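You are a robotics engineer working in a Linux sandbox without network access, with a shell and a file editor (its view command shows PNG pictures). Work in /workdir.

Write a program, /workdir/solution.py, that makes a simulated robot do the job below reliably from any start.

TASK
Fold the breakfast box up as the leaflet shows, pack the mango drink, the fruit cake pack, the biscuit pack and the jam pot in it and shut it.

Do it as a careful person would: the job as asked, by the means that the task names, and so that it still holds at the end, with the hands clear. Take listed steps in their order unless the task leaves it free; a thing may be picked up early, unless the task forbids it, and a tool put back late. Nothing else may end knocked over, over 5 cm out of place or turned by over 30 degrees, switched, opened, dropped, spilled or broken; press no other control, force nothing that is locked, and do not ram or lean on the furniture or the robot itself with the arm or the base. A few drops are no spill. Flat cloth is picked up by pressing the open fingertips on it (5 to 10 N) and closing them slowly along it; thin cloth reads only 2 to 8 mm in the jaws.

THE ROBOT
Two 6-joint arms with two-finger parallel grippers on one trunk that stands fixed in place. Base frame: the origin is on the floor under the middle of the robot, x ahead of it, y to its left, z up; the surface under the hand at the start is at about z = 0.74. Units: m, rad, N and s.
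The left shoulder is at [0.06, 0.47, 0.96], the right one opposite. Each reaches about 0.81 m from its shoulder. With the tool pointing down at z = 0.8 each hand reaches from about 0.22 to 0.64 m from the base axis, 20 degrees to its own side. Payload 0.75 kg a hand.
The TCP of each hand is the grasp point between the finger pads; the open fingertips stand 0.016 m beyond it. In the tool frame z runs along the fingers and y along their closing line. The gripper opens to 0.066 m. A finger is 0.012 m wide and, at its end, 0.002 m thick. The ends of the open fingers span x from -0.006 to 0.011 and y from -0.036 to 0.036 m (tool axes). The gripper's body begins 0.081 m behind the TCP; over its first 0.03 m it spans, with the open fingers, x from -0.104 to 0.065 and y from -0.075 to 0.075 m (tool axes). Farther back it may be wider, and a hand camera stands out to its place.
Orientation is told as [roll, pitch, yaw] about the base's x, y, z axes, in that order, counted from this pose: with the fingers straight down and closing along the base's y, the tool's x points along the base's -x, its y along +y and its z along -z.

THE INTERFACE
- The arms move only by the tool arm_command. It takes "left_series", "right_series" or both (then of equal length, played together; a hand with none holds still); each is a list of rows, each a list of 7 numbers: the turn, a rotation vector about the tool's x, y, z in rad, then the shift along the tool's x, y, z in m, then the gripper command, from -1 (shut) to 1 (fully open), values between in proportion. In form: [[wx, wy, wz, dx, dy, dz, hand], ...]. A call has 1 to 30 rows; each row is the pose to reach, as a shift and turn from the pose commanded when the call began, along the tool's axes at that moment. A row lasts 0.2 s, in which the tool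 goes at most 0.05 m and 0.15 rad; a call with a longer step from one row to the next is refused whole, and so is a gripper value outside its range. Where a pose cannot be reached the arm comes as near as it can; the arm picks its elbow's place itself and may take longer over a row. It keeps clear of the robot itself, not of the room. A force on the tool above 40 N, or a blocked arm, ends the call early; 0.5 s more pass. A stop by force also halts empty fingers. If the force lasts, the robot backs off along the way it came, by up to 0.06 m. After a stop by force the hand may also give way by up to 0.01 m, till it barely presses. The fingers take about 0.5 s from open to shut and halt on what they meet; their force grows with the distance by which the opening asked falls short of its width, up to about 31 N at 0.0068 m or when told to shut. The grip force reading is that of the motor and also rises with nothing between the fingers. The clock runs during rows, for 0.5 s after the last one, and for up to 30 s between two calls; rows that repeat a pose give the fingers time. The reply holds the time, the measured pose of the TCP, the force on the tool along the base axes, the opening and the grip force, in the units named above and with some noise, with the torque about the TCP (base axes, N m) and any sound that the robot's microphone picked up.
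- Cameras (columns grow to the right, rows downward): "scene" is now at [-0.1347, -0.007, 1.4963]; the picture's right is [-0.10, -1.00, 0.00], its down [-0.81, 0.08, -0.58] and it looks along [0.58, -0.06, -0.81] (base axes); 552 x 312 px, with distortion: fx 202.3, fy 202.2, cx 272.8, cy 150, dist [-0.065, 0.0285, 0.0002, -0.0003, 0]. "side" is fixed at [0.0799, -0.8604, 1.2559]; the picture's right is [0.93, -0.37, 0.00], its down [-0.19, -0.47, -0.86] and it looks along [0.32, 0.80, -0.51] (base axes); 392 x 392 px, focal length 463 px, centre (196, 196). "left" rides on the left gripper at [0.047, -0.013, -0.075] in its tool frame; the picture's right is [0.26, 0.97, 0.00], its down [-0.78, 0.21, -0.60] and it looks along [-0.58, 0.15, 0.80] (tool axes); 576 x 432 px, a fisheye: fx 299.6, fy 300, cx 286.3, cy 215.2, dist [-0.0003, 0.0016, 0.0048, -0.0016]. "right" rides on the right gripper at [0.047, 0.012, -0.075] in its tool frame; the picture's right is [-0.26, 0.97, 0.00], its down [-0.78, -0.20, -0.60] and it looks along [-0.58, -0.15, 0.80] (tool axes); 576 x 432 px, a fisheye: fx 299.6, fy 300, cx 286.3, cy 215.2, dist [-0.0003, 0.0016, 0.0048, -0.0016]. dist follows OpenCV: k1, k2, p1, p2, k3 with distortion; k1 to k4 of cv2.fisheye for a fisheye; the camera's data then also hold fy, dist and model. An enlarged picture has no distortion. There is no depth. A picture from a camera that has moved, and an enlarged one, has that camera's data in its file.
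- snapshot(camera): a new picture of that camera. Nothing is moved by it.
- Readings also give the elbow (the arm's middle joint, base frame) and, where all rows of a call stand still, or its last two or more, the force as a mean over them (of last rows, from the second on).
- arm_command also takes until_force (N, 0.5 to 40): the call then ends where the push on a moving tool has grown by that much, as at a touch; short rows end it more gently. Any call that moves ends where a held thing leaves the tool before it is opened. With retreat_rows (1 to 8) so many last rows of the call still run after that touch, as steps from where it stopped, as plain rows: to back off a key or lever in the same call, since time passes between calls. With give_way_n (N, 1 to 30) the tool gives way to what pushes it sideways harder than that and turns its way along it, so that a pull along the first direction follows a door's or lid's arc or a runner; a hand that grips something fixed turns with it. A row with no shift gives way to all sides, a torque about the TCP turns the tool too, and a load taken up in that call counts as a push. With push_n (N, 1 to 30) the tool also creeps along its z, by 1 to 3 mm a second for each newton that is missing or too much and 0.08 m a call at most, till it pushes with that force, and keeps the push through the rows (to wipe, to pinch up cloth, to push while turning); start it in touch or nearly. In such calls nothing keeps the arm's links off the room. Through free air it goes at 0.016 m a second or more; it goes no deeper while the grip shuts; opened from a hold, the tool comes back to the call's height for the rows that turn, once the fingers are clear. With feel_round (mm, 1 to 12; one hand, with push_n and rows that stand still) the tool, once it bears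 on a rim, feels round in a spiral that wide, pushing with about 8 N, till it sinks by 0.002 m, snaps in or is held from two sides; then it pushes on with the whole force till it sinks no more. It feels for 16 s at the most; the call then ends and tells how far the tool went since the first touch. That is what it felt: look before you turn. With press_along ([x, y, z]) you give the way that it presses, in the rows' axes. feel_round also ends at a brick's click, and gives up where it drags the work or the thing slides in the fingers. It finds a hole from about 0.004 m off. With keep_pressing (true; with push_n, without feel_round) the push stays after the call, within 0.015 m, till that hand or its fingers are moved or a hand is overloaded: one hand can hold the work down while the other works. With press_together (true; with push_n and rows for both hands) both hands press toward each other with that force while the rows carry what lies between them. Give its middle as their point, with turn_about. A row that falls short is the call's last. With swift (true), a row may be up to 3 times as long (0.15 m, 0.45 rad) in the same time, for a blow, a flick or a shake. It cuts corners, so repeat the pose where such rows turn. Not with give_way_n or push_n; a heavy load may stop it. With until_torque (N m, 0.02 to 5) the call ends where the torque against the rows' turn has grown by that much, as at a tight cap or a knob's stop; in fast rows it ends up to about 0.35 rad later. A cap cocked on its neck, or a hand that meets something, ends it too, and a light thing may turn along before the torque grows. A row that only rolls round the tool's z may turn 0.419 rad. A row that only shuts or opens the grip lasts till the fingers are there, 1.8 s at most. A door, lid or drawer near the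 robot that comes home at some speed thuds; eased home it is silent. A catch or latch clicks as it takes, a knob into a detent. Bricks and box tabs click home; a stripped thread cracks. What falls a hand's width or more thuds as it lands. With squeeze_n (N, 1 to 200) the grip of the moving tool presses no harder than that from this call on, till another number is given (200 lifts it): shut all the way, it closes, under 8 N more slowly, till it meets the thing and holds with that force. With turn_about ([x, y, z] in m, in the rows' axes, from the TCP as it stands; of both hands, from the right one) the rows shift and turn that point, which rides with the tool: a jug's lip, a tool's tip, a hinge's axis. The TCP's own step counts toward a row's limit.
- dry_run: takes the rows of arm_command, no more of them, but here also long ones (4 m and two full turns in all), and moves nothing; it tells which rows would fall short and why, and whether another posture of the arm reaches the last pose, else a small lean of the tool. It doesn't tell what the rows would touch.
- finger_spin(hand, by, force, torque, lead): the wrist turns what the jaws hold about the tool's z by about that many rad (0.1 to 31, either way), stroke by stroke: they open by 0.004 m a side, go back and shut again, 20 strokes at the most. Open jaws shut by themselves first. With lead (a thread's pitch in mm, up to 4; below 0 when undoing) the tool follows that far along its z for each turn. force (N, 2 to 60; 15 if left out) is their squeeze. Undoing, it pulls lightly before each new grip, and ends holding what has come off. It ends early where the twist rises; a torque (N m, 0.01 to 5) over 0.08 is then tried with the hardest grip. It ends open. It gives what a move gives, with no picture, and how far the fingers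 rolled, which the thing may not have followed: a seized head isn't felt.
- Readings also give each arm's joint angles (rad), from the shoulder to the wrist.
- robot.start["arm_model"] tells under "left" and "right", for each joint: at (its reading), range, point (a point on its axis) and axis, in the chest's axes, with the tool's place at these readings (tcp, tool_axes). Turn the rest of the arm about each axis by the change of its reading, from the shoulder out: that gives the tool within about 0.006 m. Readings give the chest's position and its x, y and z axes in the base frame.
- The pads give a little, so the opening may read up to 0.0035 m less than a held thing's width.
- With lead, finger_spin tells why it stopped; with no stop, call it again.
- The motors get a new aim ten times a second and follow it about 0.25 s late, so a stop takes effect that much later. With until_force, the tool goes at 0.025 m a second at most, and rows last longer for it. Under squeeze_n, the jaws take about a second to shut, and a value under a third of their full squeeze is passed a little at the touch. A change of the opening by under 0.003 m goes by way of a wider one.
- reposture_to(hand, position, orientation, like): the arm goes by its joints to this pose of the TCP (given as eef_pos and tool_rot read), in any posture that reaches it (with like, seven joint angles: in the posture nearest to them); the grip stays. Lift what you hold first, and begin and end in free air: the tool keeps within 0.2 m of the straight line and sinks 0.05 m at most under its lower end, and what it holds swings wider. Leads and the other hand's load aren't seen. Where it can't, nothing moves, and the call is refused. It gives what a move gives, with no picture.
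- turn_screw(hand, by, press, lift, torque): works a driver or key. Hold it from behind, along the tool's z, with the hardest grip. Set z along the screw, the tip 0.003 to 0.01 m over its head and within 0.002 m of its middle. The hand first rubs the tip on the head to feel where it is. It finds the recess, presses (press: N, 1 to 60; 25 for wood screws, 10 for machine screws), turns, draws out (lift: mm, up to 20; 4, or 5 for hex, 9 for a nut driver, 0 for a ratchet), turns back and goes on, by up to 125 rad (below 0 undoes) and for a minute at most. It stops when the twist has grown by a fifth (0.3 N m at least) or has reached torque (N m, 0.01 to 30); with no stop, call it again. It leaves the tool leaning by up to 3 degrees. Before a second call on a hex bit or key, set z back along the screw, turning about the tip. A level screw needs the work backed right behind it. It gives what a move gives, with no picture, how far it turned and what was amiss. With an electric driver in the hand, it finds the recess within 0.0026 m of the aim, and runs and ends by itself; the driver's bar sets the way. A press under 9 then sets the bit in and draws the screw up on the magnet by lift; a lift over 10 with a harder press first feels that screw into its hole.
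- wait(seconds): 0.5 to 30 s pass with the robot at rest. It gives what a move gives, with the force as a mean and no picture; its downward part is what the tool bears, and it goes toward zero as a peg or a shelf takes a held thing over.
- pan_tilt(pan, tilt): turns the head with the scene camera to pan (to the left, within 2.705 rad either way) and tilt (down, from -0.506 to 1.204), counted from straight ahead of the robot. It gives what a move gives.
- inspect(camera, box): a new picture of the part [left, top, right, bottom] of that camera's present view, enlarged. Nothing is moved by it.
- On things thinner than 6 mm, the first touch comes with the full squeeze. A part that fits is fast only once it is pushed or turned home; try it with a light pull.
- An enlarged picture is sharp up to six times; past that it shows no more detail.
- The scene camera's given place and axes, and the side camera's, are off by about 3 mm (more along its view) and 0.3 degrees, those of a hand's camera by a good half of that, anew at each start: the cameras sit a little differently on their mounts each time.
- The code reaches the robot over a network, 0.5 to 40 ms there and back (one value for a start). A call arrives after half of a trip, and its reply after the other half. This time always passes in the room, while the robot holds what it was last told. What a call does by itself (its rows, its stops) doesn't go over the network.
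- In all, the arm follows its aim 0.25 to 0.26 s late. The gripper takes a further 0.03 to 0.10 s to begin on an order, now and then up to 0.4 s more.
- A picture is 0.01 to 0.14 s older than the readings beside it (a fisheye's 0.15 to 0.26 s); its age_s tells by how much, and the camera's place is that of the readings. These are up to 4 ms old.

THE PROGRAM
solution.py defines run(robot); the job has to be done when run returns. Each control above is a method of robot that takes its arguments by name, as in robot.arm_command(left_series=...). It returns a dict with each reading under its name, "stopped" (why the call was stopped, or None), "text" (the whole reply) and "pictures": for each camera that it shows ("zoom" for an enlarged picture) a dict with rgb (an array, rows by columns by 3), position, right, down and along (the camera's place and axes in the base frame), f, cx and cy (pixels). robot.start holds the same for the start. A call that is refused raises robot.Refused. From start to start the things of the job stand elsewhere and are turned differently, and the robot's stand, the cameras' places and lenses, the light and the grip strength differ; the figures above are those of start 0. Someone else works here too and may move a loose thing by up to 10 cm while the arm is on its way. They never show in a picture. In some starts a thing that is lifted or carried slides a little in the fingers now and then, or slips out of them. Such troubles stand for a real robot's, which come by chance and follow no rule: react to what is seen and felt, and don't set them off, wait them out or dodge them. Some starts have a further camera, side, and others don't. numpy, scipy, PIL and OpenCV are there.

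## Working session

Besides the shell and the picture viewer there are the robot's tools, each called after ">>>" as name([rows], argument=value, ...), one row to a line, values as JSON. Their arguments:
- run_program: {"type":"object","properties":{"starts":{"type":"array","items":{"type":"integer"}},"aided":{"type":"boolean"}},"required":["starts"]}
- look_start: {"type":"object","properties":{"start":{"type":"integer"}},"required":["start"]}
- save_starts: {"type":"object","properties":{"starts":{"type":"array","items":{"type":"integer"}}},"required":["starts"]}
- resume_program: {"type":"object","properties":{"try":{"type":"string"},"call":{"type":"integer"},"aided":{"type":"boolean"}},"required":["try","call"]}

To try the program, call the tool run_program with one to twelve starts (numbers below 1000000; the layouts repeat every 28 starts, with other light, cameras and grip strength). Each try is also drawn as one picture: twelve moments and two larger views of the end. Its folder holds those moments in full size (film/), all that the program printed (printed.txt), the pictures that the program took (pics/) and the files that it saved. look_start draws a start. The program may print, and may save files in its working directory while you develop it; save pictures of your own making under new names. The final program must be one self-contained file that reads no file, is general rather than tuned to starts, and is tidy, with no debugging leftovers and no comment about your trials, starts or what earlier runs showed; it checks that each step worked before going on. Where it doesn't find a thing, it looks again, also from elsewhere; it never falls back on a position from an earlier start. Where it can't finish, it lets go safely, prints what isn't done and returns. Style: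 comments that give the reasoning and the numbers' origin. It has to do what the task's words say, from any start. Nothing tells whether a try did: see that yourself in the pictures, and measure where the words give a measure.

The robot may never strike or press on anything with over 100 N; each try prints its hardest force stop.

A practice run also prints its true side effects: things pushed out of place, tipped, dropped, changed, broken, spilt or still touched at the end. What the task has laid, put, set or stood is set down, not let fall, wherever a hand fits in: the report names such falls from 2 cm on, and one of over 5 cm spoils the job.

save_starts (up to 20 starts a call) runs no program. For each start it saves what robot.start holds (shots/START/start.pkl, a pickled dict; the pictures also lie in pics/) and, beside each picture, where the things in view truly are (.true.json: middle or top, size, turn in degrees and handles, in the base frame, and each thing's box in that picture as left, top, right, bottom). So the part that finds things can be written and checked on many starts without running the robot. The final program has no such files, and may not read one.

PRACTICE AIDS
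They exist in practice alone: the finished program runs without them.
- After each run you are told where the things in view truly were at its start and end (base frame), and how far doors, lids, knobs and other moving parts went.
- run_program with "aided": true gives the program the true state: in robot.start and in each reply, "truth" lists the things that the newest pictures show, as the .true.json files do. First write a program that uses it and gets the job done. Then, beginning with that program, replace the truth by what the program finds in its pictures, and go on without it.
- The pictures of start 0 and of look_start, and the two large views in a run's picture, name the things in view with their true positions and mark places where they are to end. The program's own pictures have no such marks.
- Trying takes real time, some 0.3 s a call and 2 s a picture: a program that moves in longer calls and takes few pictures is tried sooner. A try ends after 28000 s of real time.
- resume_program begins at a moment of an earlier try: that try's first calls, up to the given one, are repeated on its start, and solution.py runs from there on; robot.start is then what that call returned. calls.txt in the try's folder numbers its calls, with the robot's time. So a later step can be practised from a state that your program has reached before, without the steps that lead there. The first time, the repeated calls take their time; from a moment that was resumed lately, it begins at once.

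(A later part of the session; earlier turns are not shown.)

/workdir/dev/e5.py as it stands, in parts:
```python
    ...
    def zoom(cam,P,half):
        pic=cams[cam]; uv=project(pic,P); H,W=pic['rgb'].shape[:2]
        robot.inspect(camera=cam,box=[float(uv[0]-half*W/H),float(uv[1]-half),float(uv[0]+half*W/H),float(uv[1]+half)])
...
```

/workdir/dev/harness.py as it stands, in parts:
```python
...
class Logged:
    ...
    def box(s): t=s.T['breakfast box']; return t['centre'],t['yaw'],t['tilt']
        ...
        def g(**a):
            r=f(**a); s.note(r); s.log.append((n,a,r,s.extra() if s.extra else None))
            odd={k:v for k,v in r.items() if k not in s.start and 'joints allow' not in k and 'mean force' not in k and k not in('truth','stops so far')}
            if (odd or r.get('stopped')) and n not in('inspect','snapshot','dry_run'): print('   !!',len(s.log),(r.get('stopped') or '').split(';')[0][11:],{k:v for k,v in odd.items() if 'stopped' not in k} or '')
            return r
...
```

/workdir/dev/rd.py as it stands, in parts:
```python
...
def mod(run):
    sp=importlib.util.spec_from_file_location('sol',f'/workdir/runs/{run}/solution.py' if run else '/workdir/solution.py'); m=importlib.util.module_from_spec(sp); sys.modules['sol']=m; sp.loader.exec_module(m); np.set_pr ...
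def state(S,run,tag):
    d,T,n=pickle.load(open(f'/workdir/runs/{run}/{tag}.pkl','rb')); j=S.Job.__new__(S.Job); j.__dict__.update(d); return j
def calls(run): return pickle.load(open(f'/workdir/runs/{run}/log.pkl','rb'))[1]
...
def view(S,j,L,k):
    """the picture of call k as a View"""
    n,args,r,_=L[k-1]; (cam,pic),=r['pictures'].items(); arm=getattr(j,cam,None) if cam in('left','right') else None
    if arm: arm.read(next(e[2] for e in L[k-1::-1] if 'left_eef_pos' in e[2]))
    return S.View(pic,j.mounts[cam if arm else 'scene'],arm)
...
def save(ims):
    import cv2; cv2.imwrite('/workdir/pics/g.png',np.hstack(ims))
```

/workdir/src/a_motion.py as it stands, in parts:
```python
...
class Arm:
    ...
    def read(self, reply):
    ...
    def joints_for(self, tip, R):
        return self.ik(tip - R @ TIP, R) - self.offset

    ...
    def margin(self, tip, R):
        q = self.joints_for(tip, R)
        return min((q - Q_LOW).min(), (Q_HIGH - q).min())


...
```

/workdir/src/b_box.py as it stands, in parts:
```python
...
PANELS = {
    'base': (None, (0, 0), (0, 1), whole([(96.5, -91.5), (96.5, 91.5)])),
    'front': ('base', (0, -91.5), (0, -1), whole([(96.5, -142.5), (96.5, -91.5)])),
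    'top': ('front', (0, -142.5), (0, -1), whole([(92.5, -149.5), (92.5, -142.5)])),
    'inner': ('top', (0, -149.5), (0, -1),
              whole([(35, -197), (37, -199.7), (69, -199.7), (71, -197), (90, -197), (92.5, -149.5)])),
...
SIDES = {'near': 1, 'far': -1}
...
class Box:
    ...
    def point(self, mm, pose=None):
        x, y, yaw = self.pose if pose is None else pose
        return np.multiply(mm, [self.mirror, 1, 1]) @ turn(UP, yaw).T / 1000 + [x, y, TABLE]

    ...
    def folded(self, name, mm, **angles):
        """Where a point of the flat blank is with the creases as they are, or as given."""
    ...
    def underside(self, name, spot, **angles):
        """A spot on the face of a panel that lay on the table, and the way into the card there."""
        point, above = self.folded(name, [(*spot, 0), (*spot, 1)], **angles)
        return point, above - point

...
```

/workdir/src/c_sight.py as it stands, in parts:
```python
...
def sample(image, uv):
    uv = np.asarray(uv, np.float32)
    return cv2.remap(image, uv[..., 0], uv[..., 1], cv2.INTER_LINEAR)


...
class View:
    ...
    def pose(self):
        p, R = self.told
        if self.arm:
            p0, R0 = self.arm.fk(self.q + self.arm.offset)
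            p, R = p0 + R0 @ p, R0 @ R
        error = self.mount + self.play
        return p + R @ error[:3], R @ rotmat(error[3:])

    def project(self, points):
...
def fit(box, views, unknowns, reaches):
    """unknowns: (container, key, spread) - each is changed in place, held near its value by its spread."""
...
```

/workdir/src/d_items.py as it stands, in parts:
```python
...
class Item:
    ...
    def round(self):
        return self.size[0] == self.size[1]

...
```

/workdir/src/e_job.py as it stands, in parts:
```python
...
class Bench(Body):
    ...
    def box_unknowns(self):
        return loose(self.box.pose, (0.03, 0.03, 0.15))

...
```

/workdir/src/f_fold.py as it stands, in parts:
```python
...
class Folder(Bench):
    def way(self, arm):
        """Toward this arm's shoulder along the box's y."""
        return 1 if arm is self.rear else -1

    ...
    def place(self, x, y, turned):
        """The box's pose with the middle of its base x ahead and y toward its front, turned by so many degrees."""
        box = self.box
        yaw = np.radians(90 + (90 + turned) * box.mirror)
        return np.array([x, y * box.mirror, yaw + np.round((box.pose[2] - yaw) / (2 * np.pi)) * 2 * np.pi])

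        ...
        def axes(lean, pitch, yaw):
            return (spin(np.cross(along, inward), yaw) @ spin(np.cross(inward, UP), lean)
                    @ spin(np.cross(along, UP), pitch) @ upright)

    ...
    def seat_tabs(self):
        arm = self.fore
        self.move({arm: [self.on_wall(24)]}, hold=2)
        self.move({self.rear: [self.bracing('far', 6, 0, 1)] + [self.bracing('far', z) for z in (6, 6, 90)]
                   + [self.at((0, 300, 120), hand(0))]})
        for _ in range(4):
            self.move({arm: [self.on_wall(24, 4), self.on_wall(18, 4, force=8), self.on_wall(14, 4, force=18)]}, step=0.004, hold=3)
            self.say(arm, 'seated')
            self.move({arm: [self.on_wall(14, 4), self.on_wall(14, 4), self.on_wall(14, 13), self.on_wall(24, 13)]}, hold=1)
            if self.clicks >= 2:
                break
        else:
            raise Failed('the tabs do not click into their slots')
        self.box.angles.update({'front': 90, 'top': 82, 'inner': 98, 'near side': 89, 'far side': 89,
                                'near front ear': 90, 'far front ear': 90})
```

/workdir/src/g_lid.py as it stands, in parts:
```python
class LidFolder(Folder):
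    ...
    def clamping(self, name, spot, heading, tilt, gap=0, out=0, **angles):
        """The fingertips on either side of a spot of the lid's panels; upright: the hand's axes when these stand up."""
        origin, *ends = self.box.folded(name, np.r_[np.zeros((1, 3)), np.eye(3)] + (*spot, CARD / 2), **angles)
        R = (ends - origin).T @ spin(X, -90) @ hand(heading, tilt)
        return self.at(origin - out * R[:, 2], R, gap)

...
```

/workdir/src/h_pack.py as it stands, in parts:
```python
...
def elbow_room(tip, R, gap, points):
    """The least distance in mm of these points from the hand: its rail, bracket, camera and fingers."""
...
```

```bash
cd /workdir && f(){ sed 's/  */ /g; s/[a-zA-Z]*=[-0-9.]*? //g; s/\(front\|top\|inner\|side.\|earF.\)=[-0-9.]* //g' runs/052_start$1/dev.txt; }; echo == 2; f 2 | sed -n '/MARK roll/,$p' | cut -c1-130 | head -50; echo == 6;  f 6 | sed -n '/MARK roll/,$p' | cut -c1-130 | head -36
```

```text
== 2
MARK roll 224 387.9 err[ 2.6 0.4 -0.1]
has lid 232 402.1 l [ -2.6 259.1 174.2] F [5. 3. 2.] 1.8 err[9.9 6.8 0.3] tilt 27
upright 234 409.0 l [ -0.1 81.5 209.6] F [5. 9. 0.] 1.8 lid=9.9 err[10.3 -0.2 0.6]
MARK up 235 412.8 earBR=90.7 err[10.6 -0.6 0.3]
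has near wing 240 429.4 l [120. 164.1 176.6] F [-2. -3. -0.] 1.8 lid=4.8 err[10.1 1.7 -0.3]
over 242 438.5 l [ 71.9 151.5 182.8] F [ 1. -2. 0.] 2.4 flap=-13.5 wingL=142.1 err[6.1 2.7 0.9]
MARK peek_near_wing 244 442.0 earBR=90.7 earBL=89.1 wingL=82.0 err[5.6 2.9 1. ]
has far wing 249 455.0 l [-120.3 193.7 159.7] F [ 7. 1. -0.] 2.1 lid=4.2 flap=-2.8 err[11.4 -0.6 0.9]
over 252 464.8 l [-67.4 181.2 168.5] F [-4. -4. -1.] 2.1 lid=5.4 flap=-11.1 wingR=144.5 err[11.2 -1.6 1.2] tilt 1
MARK peek_far_wing 254 468.4 earBR=90.7 earBL=89.1 wingR=83.3 err[11.2 -1.4 1.2] tilt 1
has flap 258 480.1 l [ -0.6 173.2 220.2] F [-4. -4. -0.] 1.8 lid=5.7 wingR=83.3 err[11.5 -0.1 0.5] tilt 1
over 260 485.6 l [ -0.2 301.8 63.8] F [4. 4. 2.] 1.8 flap=108.8 wingR=83.2 wingL=81.9 err[13.2 -1.2 0.2] tilt 1
MARK open 263 491.8 flap=58.7 wingL=81.9 err[12.5 -1.9 0.1]
 see jam p 1.6 [ 560. -372. 308.] err [ 8. -2.] -78 tilt 0
 see biscu 2.7 [ 353. -497. 86.] err [10. -1.] -1 tilt 0
 see mango 2.9 [394. 480. 23.] err [ 8. -8.] -1 tilt 0
 see fruit 2.3 [555. 457. 179.] err [ 7. -8.] 0 tilt 0
 plan (7.1, 'right', 0, 66.0, 330, 0)
 see jam p 1.9 [ 560. -375. 188.] err [ 8. -5.] -19 tilt 0
gripped 276 508.3 r [-160. -359.5 6. ] F [0. 0. 4.] 39.9 flap=58.7 wingR=83.2 wingL=81.9 err[ 9. -3.1 0.8]
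put 280 518.5 r [-40.2 -48.2 13.1] F [-1. 1. 2.] 39.9 back=24.5 earBR=90.6 earBL=89.1 err[ 9. -3.2 0.8]
 see jam p 3.0 [438. -79. -3.] err [16. -7.] -22 tilt 0
 plan (1.4, 'right', 0, 66.0, 180, 180)
 see jam p 3.2 [435. -76. 306.] err [13. -4.] -73 tilt 0
gripped 292 541.6 r [-40.7 -58.1 3.6] F [ 1. -3. 7.] 50.0 back=23.9 flap=58.6 earBR=90.6 err[ 8.9 -12.8 0.4]
put 295 549.3 r [-37.5 -46.3 10. ] F [-2. 1. 2.] 50.0 back=43.5 earBR=90.6 earBL=89.0 err[ 39.3 82.4 -89.7] tilt 1
 see jam p 3.2 [446. -71. 175.] (35, 43, 43) err [32. -6.] 58 tilt 1
 plan (2.6, 'right', 0, 66.0, 180, 180)
 see biscu 2.6 [ 349. -498. 267.] err [ 6. -2.] 0 tilt 0
gripped 306 567.9 r [ 52.4 -477.9 6.5] F [-0. 0. 5.] 44.4 back=43.8 earBL=89.0 wingL=81.8 err[ 37.8 82.4 -89.5] tilt 1
put 310 576.1 r [ 41.5 -42.4 9.7] F [-0. -0. 3.] 44.4 back=41.8 earBR=90.6 earBL=89.0 err[ 23.5 31. -89.3]
 see biscu 3.5 [351. -69. 186.] err [ 7. -7.] 6 tilt 0
 plan (2.6, 'left', 20, 66.0, 180, 180)
 see mango 4.6 [397. 485. 22.] err [11. -3.] -2 tilt 0
gripped 320 591.1 l [-25. 545.9 5.5] F [-0. 2. 5.] 45.8 back=41.8 lid=1.0 earBL=89.0 wingL=81.8 err[ 3.4 -9.7 -89.9]
put 324 600.7 l [-43.6 21.1 41.5] F [ 5. 4. 20.] 45.8 back=41.7 earBR=90.6 earBL=89.0 err[ 3.4 -9.7 -89.9]
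 see mango 3.8 [421. -48. 286.] err [24. -5.] -7 tilt 44
 plan (6.7, 'left', 0, 66.0, 0, 180)
 see fruit 2.0 [559. 460. 180.] err [11. -5.] 1 tilt 0
gripped 334 616.5 l [-183.2 523.1 3.3] F [ 1. -1. 6.] 49.7 earBL=89.0 wingL=81.7 err[ 3.6 -9.5 -90. ]
put 338 626.8 l [40.7 35.9 14.5] F [4. 5. 9.] 49.7 back=41.8 lid=1.0 earBR=90.6 earBL=88.9 err[ 3.8 -9.4 -90. ]
 see fruit 3.6 [341. -20. 287.] err [17. -6.] 17 tilt 24
MARK packed 343 634.0 earBL=88.9 wingL=81.7 err[ 3.7 -9.4 -90.1]
upright 347 643.6 l [ 3. 122.7 87.8] F [5. 4. 2.] 66.1 back=41.7 earBR=85.4 earBL=88.9 err[ 3.7 -9.4 -90.1]
(12, 24, 36) 348 646.2 l [ 1.9 87.8 75.7] F [5. 5. 1.] 66.1 back=41.7 earBR=85.4 earBL=88.9 err[ 3.7 -9.4 -90.1]
(48, 60) 349 648.1 l [ 0.9 74.7 56.2] F [5. 6. 3.] 66.1 back=41.6 earBR=85.4 earBL=88.9 err[ 3.1 -7.4 -90.1]
(72,) 350 649.5 l [ 0.3 72.3 44.3] F [ 5. 10. 4.] 66.1 back=41.5 earBR=86.2 earBL=88.9 err[ 3.1 -5.4 -90.1]
MARK peek_closing 351 649.5 back=41.5 earBR=86.2 earBL=88.9 err[ 3.1 -5.4 -90.1]
MARK peek_flapview 354 651.4 back=41.6 earBR=86.2 earBL=88.9 err[ 3.1 -3.4 -90.1]
flap in 355 653.8 r [ 1.8 -72.7 83.5] F [ 4. -4. 3.] 0.0 back=41.6 earBR=86.2 earBL=88.9 err[ 3.1 -2.8 -90.1]
== 6
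MARK roll 187 324.5 err[ 0.7 -0. -0.8]
has lid 195 339.3 l [ -2.2 259. 172. ] F [1. 1. 0.] 1.8 err[-1.3 7.9 0. ] tilt 26
upright 197 346.2 l [ 0.5 82.2 212.7] F [ 6. 10. 3.] 1.8 lid=12.7 err[1.3 0.1 0. ]
MARK up 198 349.9 earBR=90.4 err[ 1.2 -0.6 0.2]
has near wing 203 366.2 l [119.7 162.5 175.3] F [-2. -6. 0.] 1.8 lid=5.1 err[ 3.6 -1.7 -1.1]
over 205 375.3 l [ 71. 150.1 181. ] F [-2. -3. -1.] 2.1 flap=-14.0 wingL=142.8 err[ 0.4 -0.3 -0.4]
MARK peek_near_wing 207 378.9 earBR=90.3 earBL=89.5 wingL=82.3 err[ 0.1 -0.3 -0.3]
has far wing 212 391.4 l [-121.1 193.9 159.7] F [4. 3. 1.] 1.8 lid=4.4 flap=-3.2 err[ 1.9 -1.5 0.1]
over 215 401.2 l [-69.6 181.7 169.5] F [-4. -4. -0.] 1.8 lid=3.5 flap=-13.8 wingR=145.0 err[ 2.9 -2.3 0.1] tilt 1
MARK peek_far_wing 217 404.7 earBR=90.3 earBL=89.5 wingR=83.6 err[ 3. -2. -0.1] tilt 1
has flap 221 416.3 l [ -1. 172.8 220.8] F [-4. -4. -0.] 1.8 lid=6.1 wingR=83.5 err[ 2.9 -1.5 -0.4] tilt 1
over 223 421.8 l [ 0.4 301.8 63.3] F [4. 4. 1.] 1.8 flap=109.3 wingR=83.5 wingL=82.2 err[ 3.9 -2.8 -0.5] tilt 1
MARK open 226 428.0 flap=59.1 wingL=82.2 err[ 3.3 -1.9 -0.7]
 see jam p 1.5 [ 389. -411. 248.] err [-0. -2.] -14 tilt 0
 see biscu 3.0 [ 302. -431. 75.] err [ 2. -1.] 0 tilt 0
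 see mango 2.8 [374. 450. 313.] err [ 6. -8.] 0 tilt 0
 see fruit 5.9 [517. 416. 190.] err [ 7. -22.] 9 tilt 0
 see fruit 2.2 [516. 429. 180.] err [ 6. -9.] -1 tilt 0
 plan (7.1, 'right', 0, 66.0, 330, 0)
 see jam p 1.9 [ 389. -412. 188.] err [ 0. -3.] -74 tilt 0
gripped 239 442.9 r [ 16.7 -391.9 2.6] F [-0. -0. 4.] 40.6 flap=59.1 wingR=83.5 wingL=82.2 err[ 3. -3.8 0.4]
put 243 453.6 r [-41.3 -44.3 10.5] F [ 1. -1. 11.] 39.9 back=24.8 earBR=90.3 earBL=89.5 err[ 3.2 -3.9 0.3]
 see jam p 3.1 [443. -74. -3.] err [ 9. -8.] 41 tilt 0
 plan (1.5, 'right', 0, 66.0, 180, 180)
 see biscu 2.6 [ 300. -432. 255.] err [-0. -2.] 0 tilt 0
gripped 255 472.7 r [ 102.8 -409.4 6.8] F [-1. -0. 3.] 44.4 back=24.8 flap=59.1 wingR=83.5 wingL=82.2 err[ 3. -3.9 0.1]
 !! 257 row 8 (right hand): the held thing left the tool 
 slip stopped in row 8 (right hand): the held thing left the tool
 see biscu 2.8 [ 307. -396. 247.] err [ 2. -2.] 0 tilt 0
 plan (1.8, 'right', 0, 66.0, 0, 180)
 see biscu 2.5 [ 305. -397. 247.] err [ 0. -3.] 0 tilt 0
gripped 269 492.5 r [ 98.2 -372.9 5.9] F [0. 0. 6.] 44.4 flap=59.1 wingR=83.5 wingL=82.2 err[ 2.9 -3.8 0.3]
put 272 499.3 r [ 41.8 -42.2 9.7] F [-2. 2. 3.] 44.4 back=23.8 earBR=90.3 earBL=89.4 err[ 4.1 -1.5 -0.5]
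 see biscu 5.9 [359. -73. 184.] err [ 8. -7.] 2 tilt 0
 see biscu 4.7 [362. -86. 268.] err [ 11. -20.] 86 tilt 0
 plan (1.0, 'right', 0, 53, 180, 180)
```

```bash
cd /workdir && f(){ sed 's/  */ /g; s/[a-zA-Z]*=[-0-9.]*? //g; s/\(front\|top\|inner\|earF.\)=[-0-9.]* //g' runs/052_start$1/dev.txt; }; for n in 12 4 22; do echo == $n; f $n | grep "MARK cal"; f $n | sed -n '/MARK packed/,$p' | grep -v peek | cut -c1-140 | head -9; done; python3 - <<'EOF'
import glob,cv2,numpy as np
z=lambda n:sorted(glob.glob(f'/workdir/runs/052_start{n}/pics/*zoom.png'))
F=cv2.imread('/workdir/runs/052_start12/film.png'); print(F.shape)
cv2.imwrite('/workdir/pics/g.png',F[-F.shape[0]*42//100:])
EOF
```

```text
== 12
MARK cal 23 23.0 err[ 1.1 -0.9 0. ]
MARK packed 361 632.5 back=23.4 lid=-1.0 flap=59.3 wingR=83.2 wingL=83.6 err[ 0.8 -1.5 -1.2]
upright 365 643.0 r [ 1.2 123.7 87.7] F [5. 5. 3.] 65.7 back=84.2 lid=6.7 earBR=89.1 earBL=91.1 wingR=83.2 err[ 0.9 -2.9 -1.1]
(12, 24, 36) 366 645.5 r [ 2.6 89.6 76.5] F [6. 6. 5.] 66.1 back=90.5 lid=32.2 earBR=90.1 earBL=91.1 wingR=83.1 err[ 0.9 -3.2 -1.1]
(48, 60) 367 647.5 r [-5. 77.1 71.5] F [10. 19. 18.] 65.7 back=90.9 lid=40.4 earBR=101.3 earBL=99.9 wingR=83.1 err[-6.1 -8.2 -1.7]
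 !! 368 row 4 (right hand): the force on the tool passed its limit at 40 N (the readings are from after the stop) 
experiment:1415 work:1332 shut_lid:1053 move:195 Error Failed('stopped in row 4 (right hand): the force on the tool passed its limit at 40 N
== 4
MARK cal 23 21.1 err[-0.1 1.1 -0.2]
MARK packed 313 545.2 back=20.2 lid=-1.4 flap=59.0 wingR=83.4 wingL=83.6 err[-1. -2.1 -2.8]
upright 317 555.6 r [ 1.7 121.5 88.1] F [3. 5. 3.] 66.0 back=75.5 lid=24.9 earBR=88.4 earBL=88.5 wingR=83.4 err[-1.5 -2.1 -3. ]
(12, 24, 36) 318 558.1 r [ 1.8 88. 76.4] F [5. 6. 5.] 66.0 back=90.5 lid=33.8 earBR=90.0 earBL=90.0 wingR=83.4 err[-1.5 -2.1 -3. ]
(48, 60) 319 560.0 r [ 2.7 72.2 60.1] F [5. 6. 6.] 66.0 back=90.5 lid=58.8 flap=58.3 earBR=90.1 earBL=90.0 err[-1.5 -2.1 -3. ]
(72,) 320 561.4 r [ 3. 67.1 49.6] F [4. 4. 6.] 66.0 back=90.5 lid=72.1 flap=58.3 earBR=90.1 earBL=90.0 err[-1.5 -2.1 -3. ]
flap in 325 565.5 l [ 1.4 -78.2 80.5] F [ 6. -10. 2.] 0.0 back=90.4 lid=72.9 flap=108.3 earBR=90.1 earBL=90.0 err[-1.9 -2.1 -3. ]
entered 326 567.0 l [ 1.6 -81.1 57.1] F [-2. -3. 1.] 0.0 back=90.5 lid=80.9 flap=108.0 earBR=90.2 earBL=90.0 err[-2.2 -2.1 -2.8]
left 327 568.4 l [ 2.8 -103.9 110.2] F [ 1. -0. -4.] 0.0 back=90.1 lid=84.8 flap=94.0 earBR=89.7 earBL=90.0 wingR=87.7 err[-2.2 -2.1 -2.8]
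down 328 571.6 l [ 4. -64.9 49.8] F [-1. 0. 7.] 0.0 back=90.4 lid=91.2 flap=89.1 earBR=89.9 earBL=90.2 err[-2.2 -2.1 -2.8]
== 22
MARK cal 23 22.8 err[-4.5 -5.1 -0.4]
MARK packed 336 602.9 back=23.5 flap=59.0 wingR=82.2 wingL=83.6 err[-5.1 -5.6 -1.2]
upright 340 613.5 r [ 2.4 123.6 86.7] F [4. 6. 3.] 66.0 back=84.9 lid=6.7 earBR=89.2 earBL=89.6 wingR=82.2 err[-5.3 -5.9 -1.5]
(12, 24, 36) 341 616.1 r [ 1.5 89.8 77.1] F [6. 5. 5.] 66.0 back=90.5 lid=31.0 earBR=90.1 earBL=90.1 wingR=82.2 err[-5. -7.6 -1.2]
(48, 60) 342 618.0 r [ 2.1 72.5 60.8] F [6. 6. 5.] 66.0 back=90.5 lid=57.0 flap=58.6 earBR=90.1 earBL=90.1 err[-5. -7.6 -1.2]
(72,) 343 619.4 r [ 2.3 67.1 50.3] F [4. 4. 6.] 66.0 back=90.5 lid=70.0 flap=58.6 earBR=90.1 earBL=90.1 err[-5. -7.6 -1.2]
flap in 348 623.7 l [ 0.9 -76.5 82.7] F [ 4. -9. 2.] 0.0 back=90.3 lid=71.1 flap=110.8 earBR=89.9 earBL=90.1 err[-5. -7.6 -1.2]
entered 349 625.2 l [ 2.1 -80.7 56.4] F [-1. -2. 1.] 0.0 back=89.7 lid=81.3 flap=107.0 earBR=89.6 earBL=90.1 err[-5. -7.6 -1.2]
left 350 626.6 l [ 0.7 -103.1 110.5] F [-1. 1. -4.] 0.0 back=89.6 lid=83.9 flap=94.1 earBR=89.6 earBL=90.0 err[-5. -7.6 -1.2]
down 351 629.8 l [ 3.2 -64.6 49.6] F [-2. -1. 7.] 0.0 back=89.7 lid=91.8 flap=88.3 earBR=89.6 earBL=89.9 err[-5. -7.6 -1.2]
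(1000, 1280, 3)
```

View /workdir/pics/g.png

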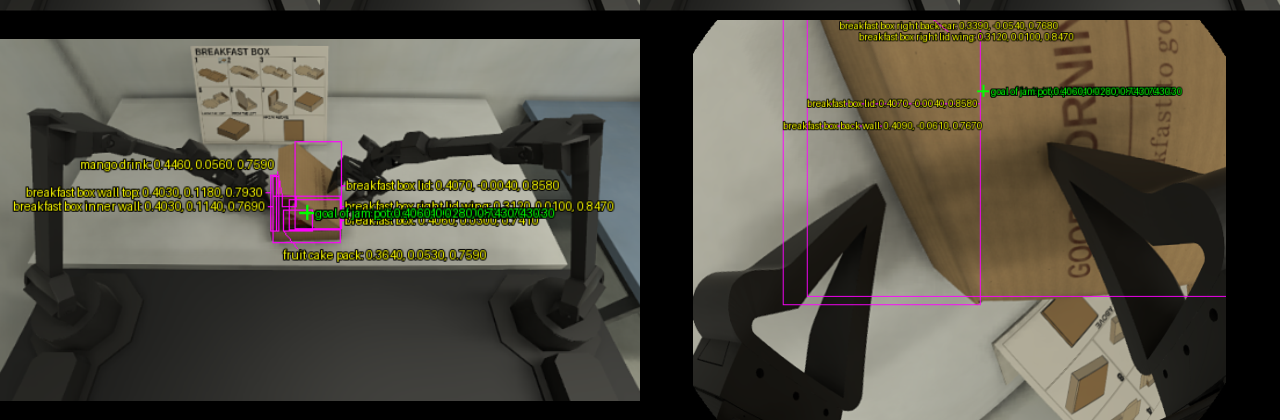

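```bash
cd /workdir
python3 - <<'EOF'
import sys; sys.path.insert(0,'/workdir/dev')
from rd import *
import cv2
S=mod('052_start4'); r='052_start4'; L=calls(r); ims=[]
for tag in('peek_far_front_ear','peek_near_back_ear','peek_near_wing','peek_far_wing','peek_closing','shut'):
    j=state(S,r,tag); n=pickle.load(open(f'/workdir/runs/{r}/{tag}.pkl','rb'))[2]; v=view(S,j,L,n)
    im=np.asarray(v.picture['rgb'])[...,::-1]; print(im.shape,end=' '); k=min(520/im.shape[1],330/im.shape[0]); im=cv2.resize(im,None,fx=k,fy=k,interpolation=cv2.INTER_AREA); c=np.zeros((330,520,3),np.uint8); c[:im.shape[0],:im.shape[1]]=im; ims.append(c)
save([np.vstack([ims[k],ims[k+3]]) for k in range(3)])
EOF
```

```text
(315, 552, 3) (315, 552, 3) (315, 552, 3) (315, 552, 3) (315, 552, 3) (315, 552, 3) 
```

View /workdir/pics/g.png

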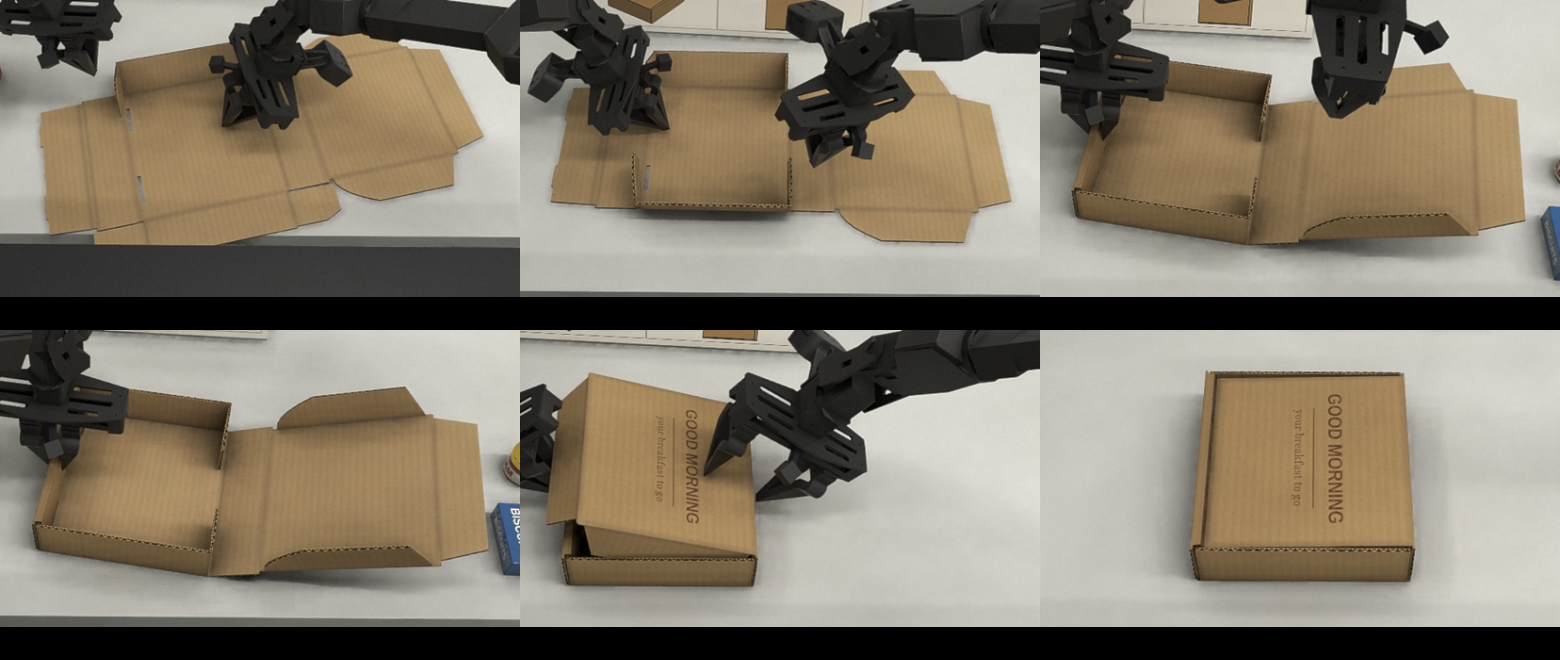

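```bash
cd /workdir && cat > dev/t7.py <<'EOF'
import sys; sys.path.insert(0,'/workdir/dev')
from rd import *
import cv2,glob,os
S=mod('052_start4')
def ear(j,v,name):
    side=name.split()[0]; s=S.SIDES[side]; w=1 if 'back' in name else -1
    light=v.rgb[0]; k=np.ones((7,7),np.uint8)
    dark=cv2.dilate(1-light/cv2.morphologyEx(light,cv2.MORPH_CLOSE,k),np.ones((3,3),np.uint8))
    edge=np.linspace((145*s,100*w,1.5),(145*s,127*w,1.5),12)
    def score(a): return max(np.percentile(S.sample(dark,v.project(j.box.point(j.box.folded(name,edge,**{name:a})+(dx,dy,0)))),25) for dx in(-6,0,6) for dy in(-4,-2,0,2,4))
    return max((score(a),a) for a in range(50,121,3))
for r in sorted(glob.glob('runs/052*')):
    r=r[5:]; L=calls(r); out=[]
    for name in('far front ear','far back ear','near front ear','near back ear'):
        tag='peek_'+name.replace(' ','_')
        if not os.path.exists(f'runs/{r}/{tag}.pkl'): continue
        j=state(S,r,tag); n=pickle.load(open(f'/workdir/runs/{r}/{tag}.pkl','rb'))[2]; v=view(S,j,L,n)
        S.fit(j.box,[v],j.box_unknowns(),(12,8,5))
        out.append('%.2f@%d'%ear(j,v,name))
        if 'front' in name: out[-1]+=' (neg %.2f)'%ear(j,v,name.replace('front','back'))[0]
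    print(r,*out,sep='  ')
EOF
python3 dev/t7.py; grep -h "peek_.*ear" runs/052_start4/dev.txt | cut -c1-150
```

```text
052_start12  0.32@89 (neg 0.52)  0.24@92  0.29@89 (neg 0.09)  0.40@89
052_start2  0.18@101 (neg 0.67)  0.20@92  0.31@89 (neg 0.08)  0.24@95
052_start21
052_start22  0.30@83 (neg 0.62)  0.28@110  0.31@83 (neg 0.10)  0.46@92
052_start4  0.15@83 (neg 0.56)  0.23@104  0.23@86 (neg 0.09)  0.30@89
052_start6  0.19@95 (neg 0.73)  0.22@98  0.28@92 (neg 0.09)  0.31@98
MARK peek_far_front_ear 79 108.5 sideL=68.1 earFL=84.1 err[-2.4  1.8  0.2]
MARK peek_far_back_ear 89 130.5 sideL=63.3 earBL=93.0 earFL=84.1 err[-0.8  1.8 -0.1]
MARK peek_near_front_ear 133 206.3 sideR=66.9 sideL=62.2 earBR=-1.4 earBL=92.4 earFR=84.3 earFL=83.5 err[0.2 1.3 0.1]
MARK peek_near_back_ear 143 228.2 sideR=63.6 sideL=62.2 earBR=90.4 earBL=92.3? earFR=84.1 earFL=83.4 err[-1.5  1.6  0.1]
MARK peek_near_wing 207 368.6 front=89.7 top=79.8 inner=100.6 back=62? lid=4.1? flap=-15.1? sideR=88.8 sideL=90.1 earBR=89.8 earBL=92.0 earFR=89.6 ear
MARK peek_far_wing 217 394.8 front=89.6 top=79.6 inner=100.9 back=52? lid=3.8? flap=-14.1? sideR=88.7 sideL=90.0 earBR=89.8 earBL=92.0 earFR=89.6 earF
MARK peek_closing 321 561.4 front=89.6 top=79.1 inner=99.9 back=90.5 lid=72.1 flap=58.3 sideR=88.7? sideL=89.8? earBR=90.1 earBL=90.0 earFR=89.9 earFL
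MARK peek_flapview 324 563.1 front=89.6 top=79.1 inner=99.9 back=90.5 lid=72.6 flap=58.3 sideR=88.7? sideL=89.8? earBR=90.1 earBL=90.0 earFR=89.9? ear
```

```bash
cd /workdir && python3 - <<'EOF'
import sys; sys.path.insert(0,'/workdir/dev')
from rd import *
import glob,re
S=mod('052_start4')
for r in sorted(glob.glob('runs/05[02]*')):
    out=[]
    for m in re.finditer(r'^((far|near) (front|back) ear) (\d+)',open(r+'/dev.txt').read(),re.M):
        name=m[1]; j=state(S,r[5:],m[4]); a=j.rear if m[3]=='back' else j.fore; s=S.SIDES[m[2]]; w=j.way(a)
        _,n=j.box.underside(name,(138*s,124*w),**{name:150}); n=j.box.axes()@n
        out.append(f"{(a.push+(a.aim[0]-a.tip)*1000)@n:5.1f}/{-a.force@n:4.1f}")
    print(r[5:],*out)
EOF
```

```text
050_start0   1.6/ 6.3   1.3/ 7.6  -0.1/ 0.3   0.1/ 0.4
050_start14   1.4/ 4.0   2.1/ 6.2   1.2/ 0.7   0.5/ 0.8
050_start2   3.3/ 2.3   1.1/ 0.6  -0.9/-0.6  -0.7/ 0.3
050_start27   0.8/ 1.3   2.3/ 2.9   2.1/ 0.5  -0.5/ 0.7
050_start3   3.5/ 4.9   1.9/10.3
050_start5  -0.9/ 0.0   2.9/ 7.3   0.9/ 1.0   0.9/ 2.0
052_start12   1.8/ 6.8   1.2/ 1.2   0.7/ 1.6   0.1/ 1.0
052_start2   2.7/ 2.4  -0.3/ 1.9   0.6/ 0.3  -1.1/-0.1
052_start21
052_start22   1.9/ 5.7  -0.6/-2.4   1.1/ 0.9  -2.0/-0.7
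052_start4   1.0/ 4.9  -2.1/ 6.0  -0.3/ 0.1  -2.4/ 0.9
052_start6   0.9/ 1.7   1.8/ 3.4  -0.4/ 0.2  -1.3/ 0.7
```

```bash
cd /workdir && cat > dev/t8.py <<'EOF'
import sys; sys.path.insert(0,'/workdir/dev')
from rd import *
import itertools
S=mod(''); j=state(S,'052_start4','up'); a=j.rear; a.offset[:]=0
def pts(name,**k):
    P=np.array(S.PANELS[name][3],float); g=np.array([(x,y,3.) for x in np.linspace(-1,1,25) for y in np.linspace(P[:,1].min(),P[:,1].max(),25)])
    g[:,0]*=np.interp(g[:,1],(315.59,315.6,356),(92,86,75)); return j.box.point(j.box.folded(name,g,**k))
for side,s in(('near',1),('far',-1)):
  for tilt in(20,26,32):
    best=[]
    for x,t,back in itertools.product((.39,.41,.432,.45),(-20,-10,0),(50,58,68,76)):
        j.box.pose[:]=j.place(x,-.01,t); name=side+' wing'
        W=[j.clamping(name,(125*s,284),90+90*s,tilt*s,**{'back':back,name:g}) for g in range(0,161,8)]
        Q=np.array([a.joints_for(*w[:2]) for w in W]); m=min(a.margin(*w[:2]) for w in W)
        best.append((round(m,2),x,t,back,round(abs(np.diff(Q,axis=0)).max(),2)))
    cur=[b for b in best if b[1:4]==((.432,-10,68) if s>0 else (.39,-10,58))]
    cl=[[round(S.elbow_room(*j.clamping(name,(125*s,284),90+90*s,tilt*s,**{'back':back,name:g})[:2],.003,pts(p,back=back))) for p in('lid','flap')] for g in(143,150,156)]
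    print(side,tilt,*[tuple(map(float,b)) for b in cur+sorted(best)[-2:]],cl)
EOF
python3 dev/t8.py
```

```text
near 20 (0.35, 0.432, -10.0, 68.0, 0.12) (0.6, 0.39, -20.0, 76.0, 0.1) (0.6, 0.39, -10.0, 76.0, 0.11) [[6, -4], [2, -8], [0, -11]]
near 26 (0.37, 0.432, -10.0, 68.0, 0.09) (0.59, 0.41, -20.0, 68.0, 0.07) (0.62, 0.39, -20.0, 68.0, 0.07) [[7, -2], [3, -5], [-1, -10]]
near 32 (0.43, 0.432, -10.0, 68.0, 0.09) (0.57, 0.39, -20.0, 68.0, 0.08) (0.59, 0.39, -20.0, 58.0, 0.12) [[8, 0], [2, -5], [-2, -7]]
far 20 (0.23, 0.39, -10.0, 58.0, 0.18) (0.53, 0.41, -20.0, 68.0, 0.11) (0.54, 0.39, -20.0, 68.0, 0.11) [[6, -4], [2, -8], [0, -11]]
far 26 (0.19, 0.39, -10.0, 58.0, 0.13) (0.4, 0.41, -20.0, 68.0, 0.1) (0.47, 0.39, -20.0, 68.0, 0.09) [[7, -2], [3, -5], [-1, -10]]
far 32 (0.2, 0.39, -10.0, 58.0, 0.12) (0.32, 0.41, -20.0, 58.0, 0.12) (0.34, 0.39, -20.0, 58.0, 0.12) [[8, 0], [2, -5], [-2, -7]]
```

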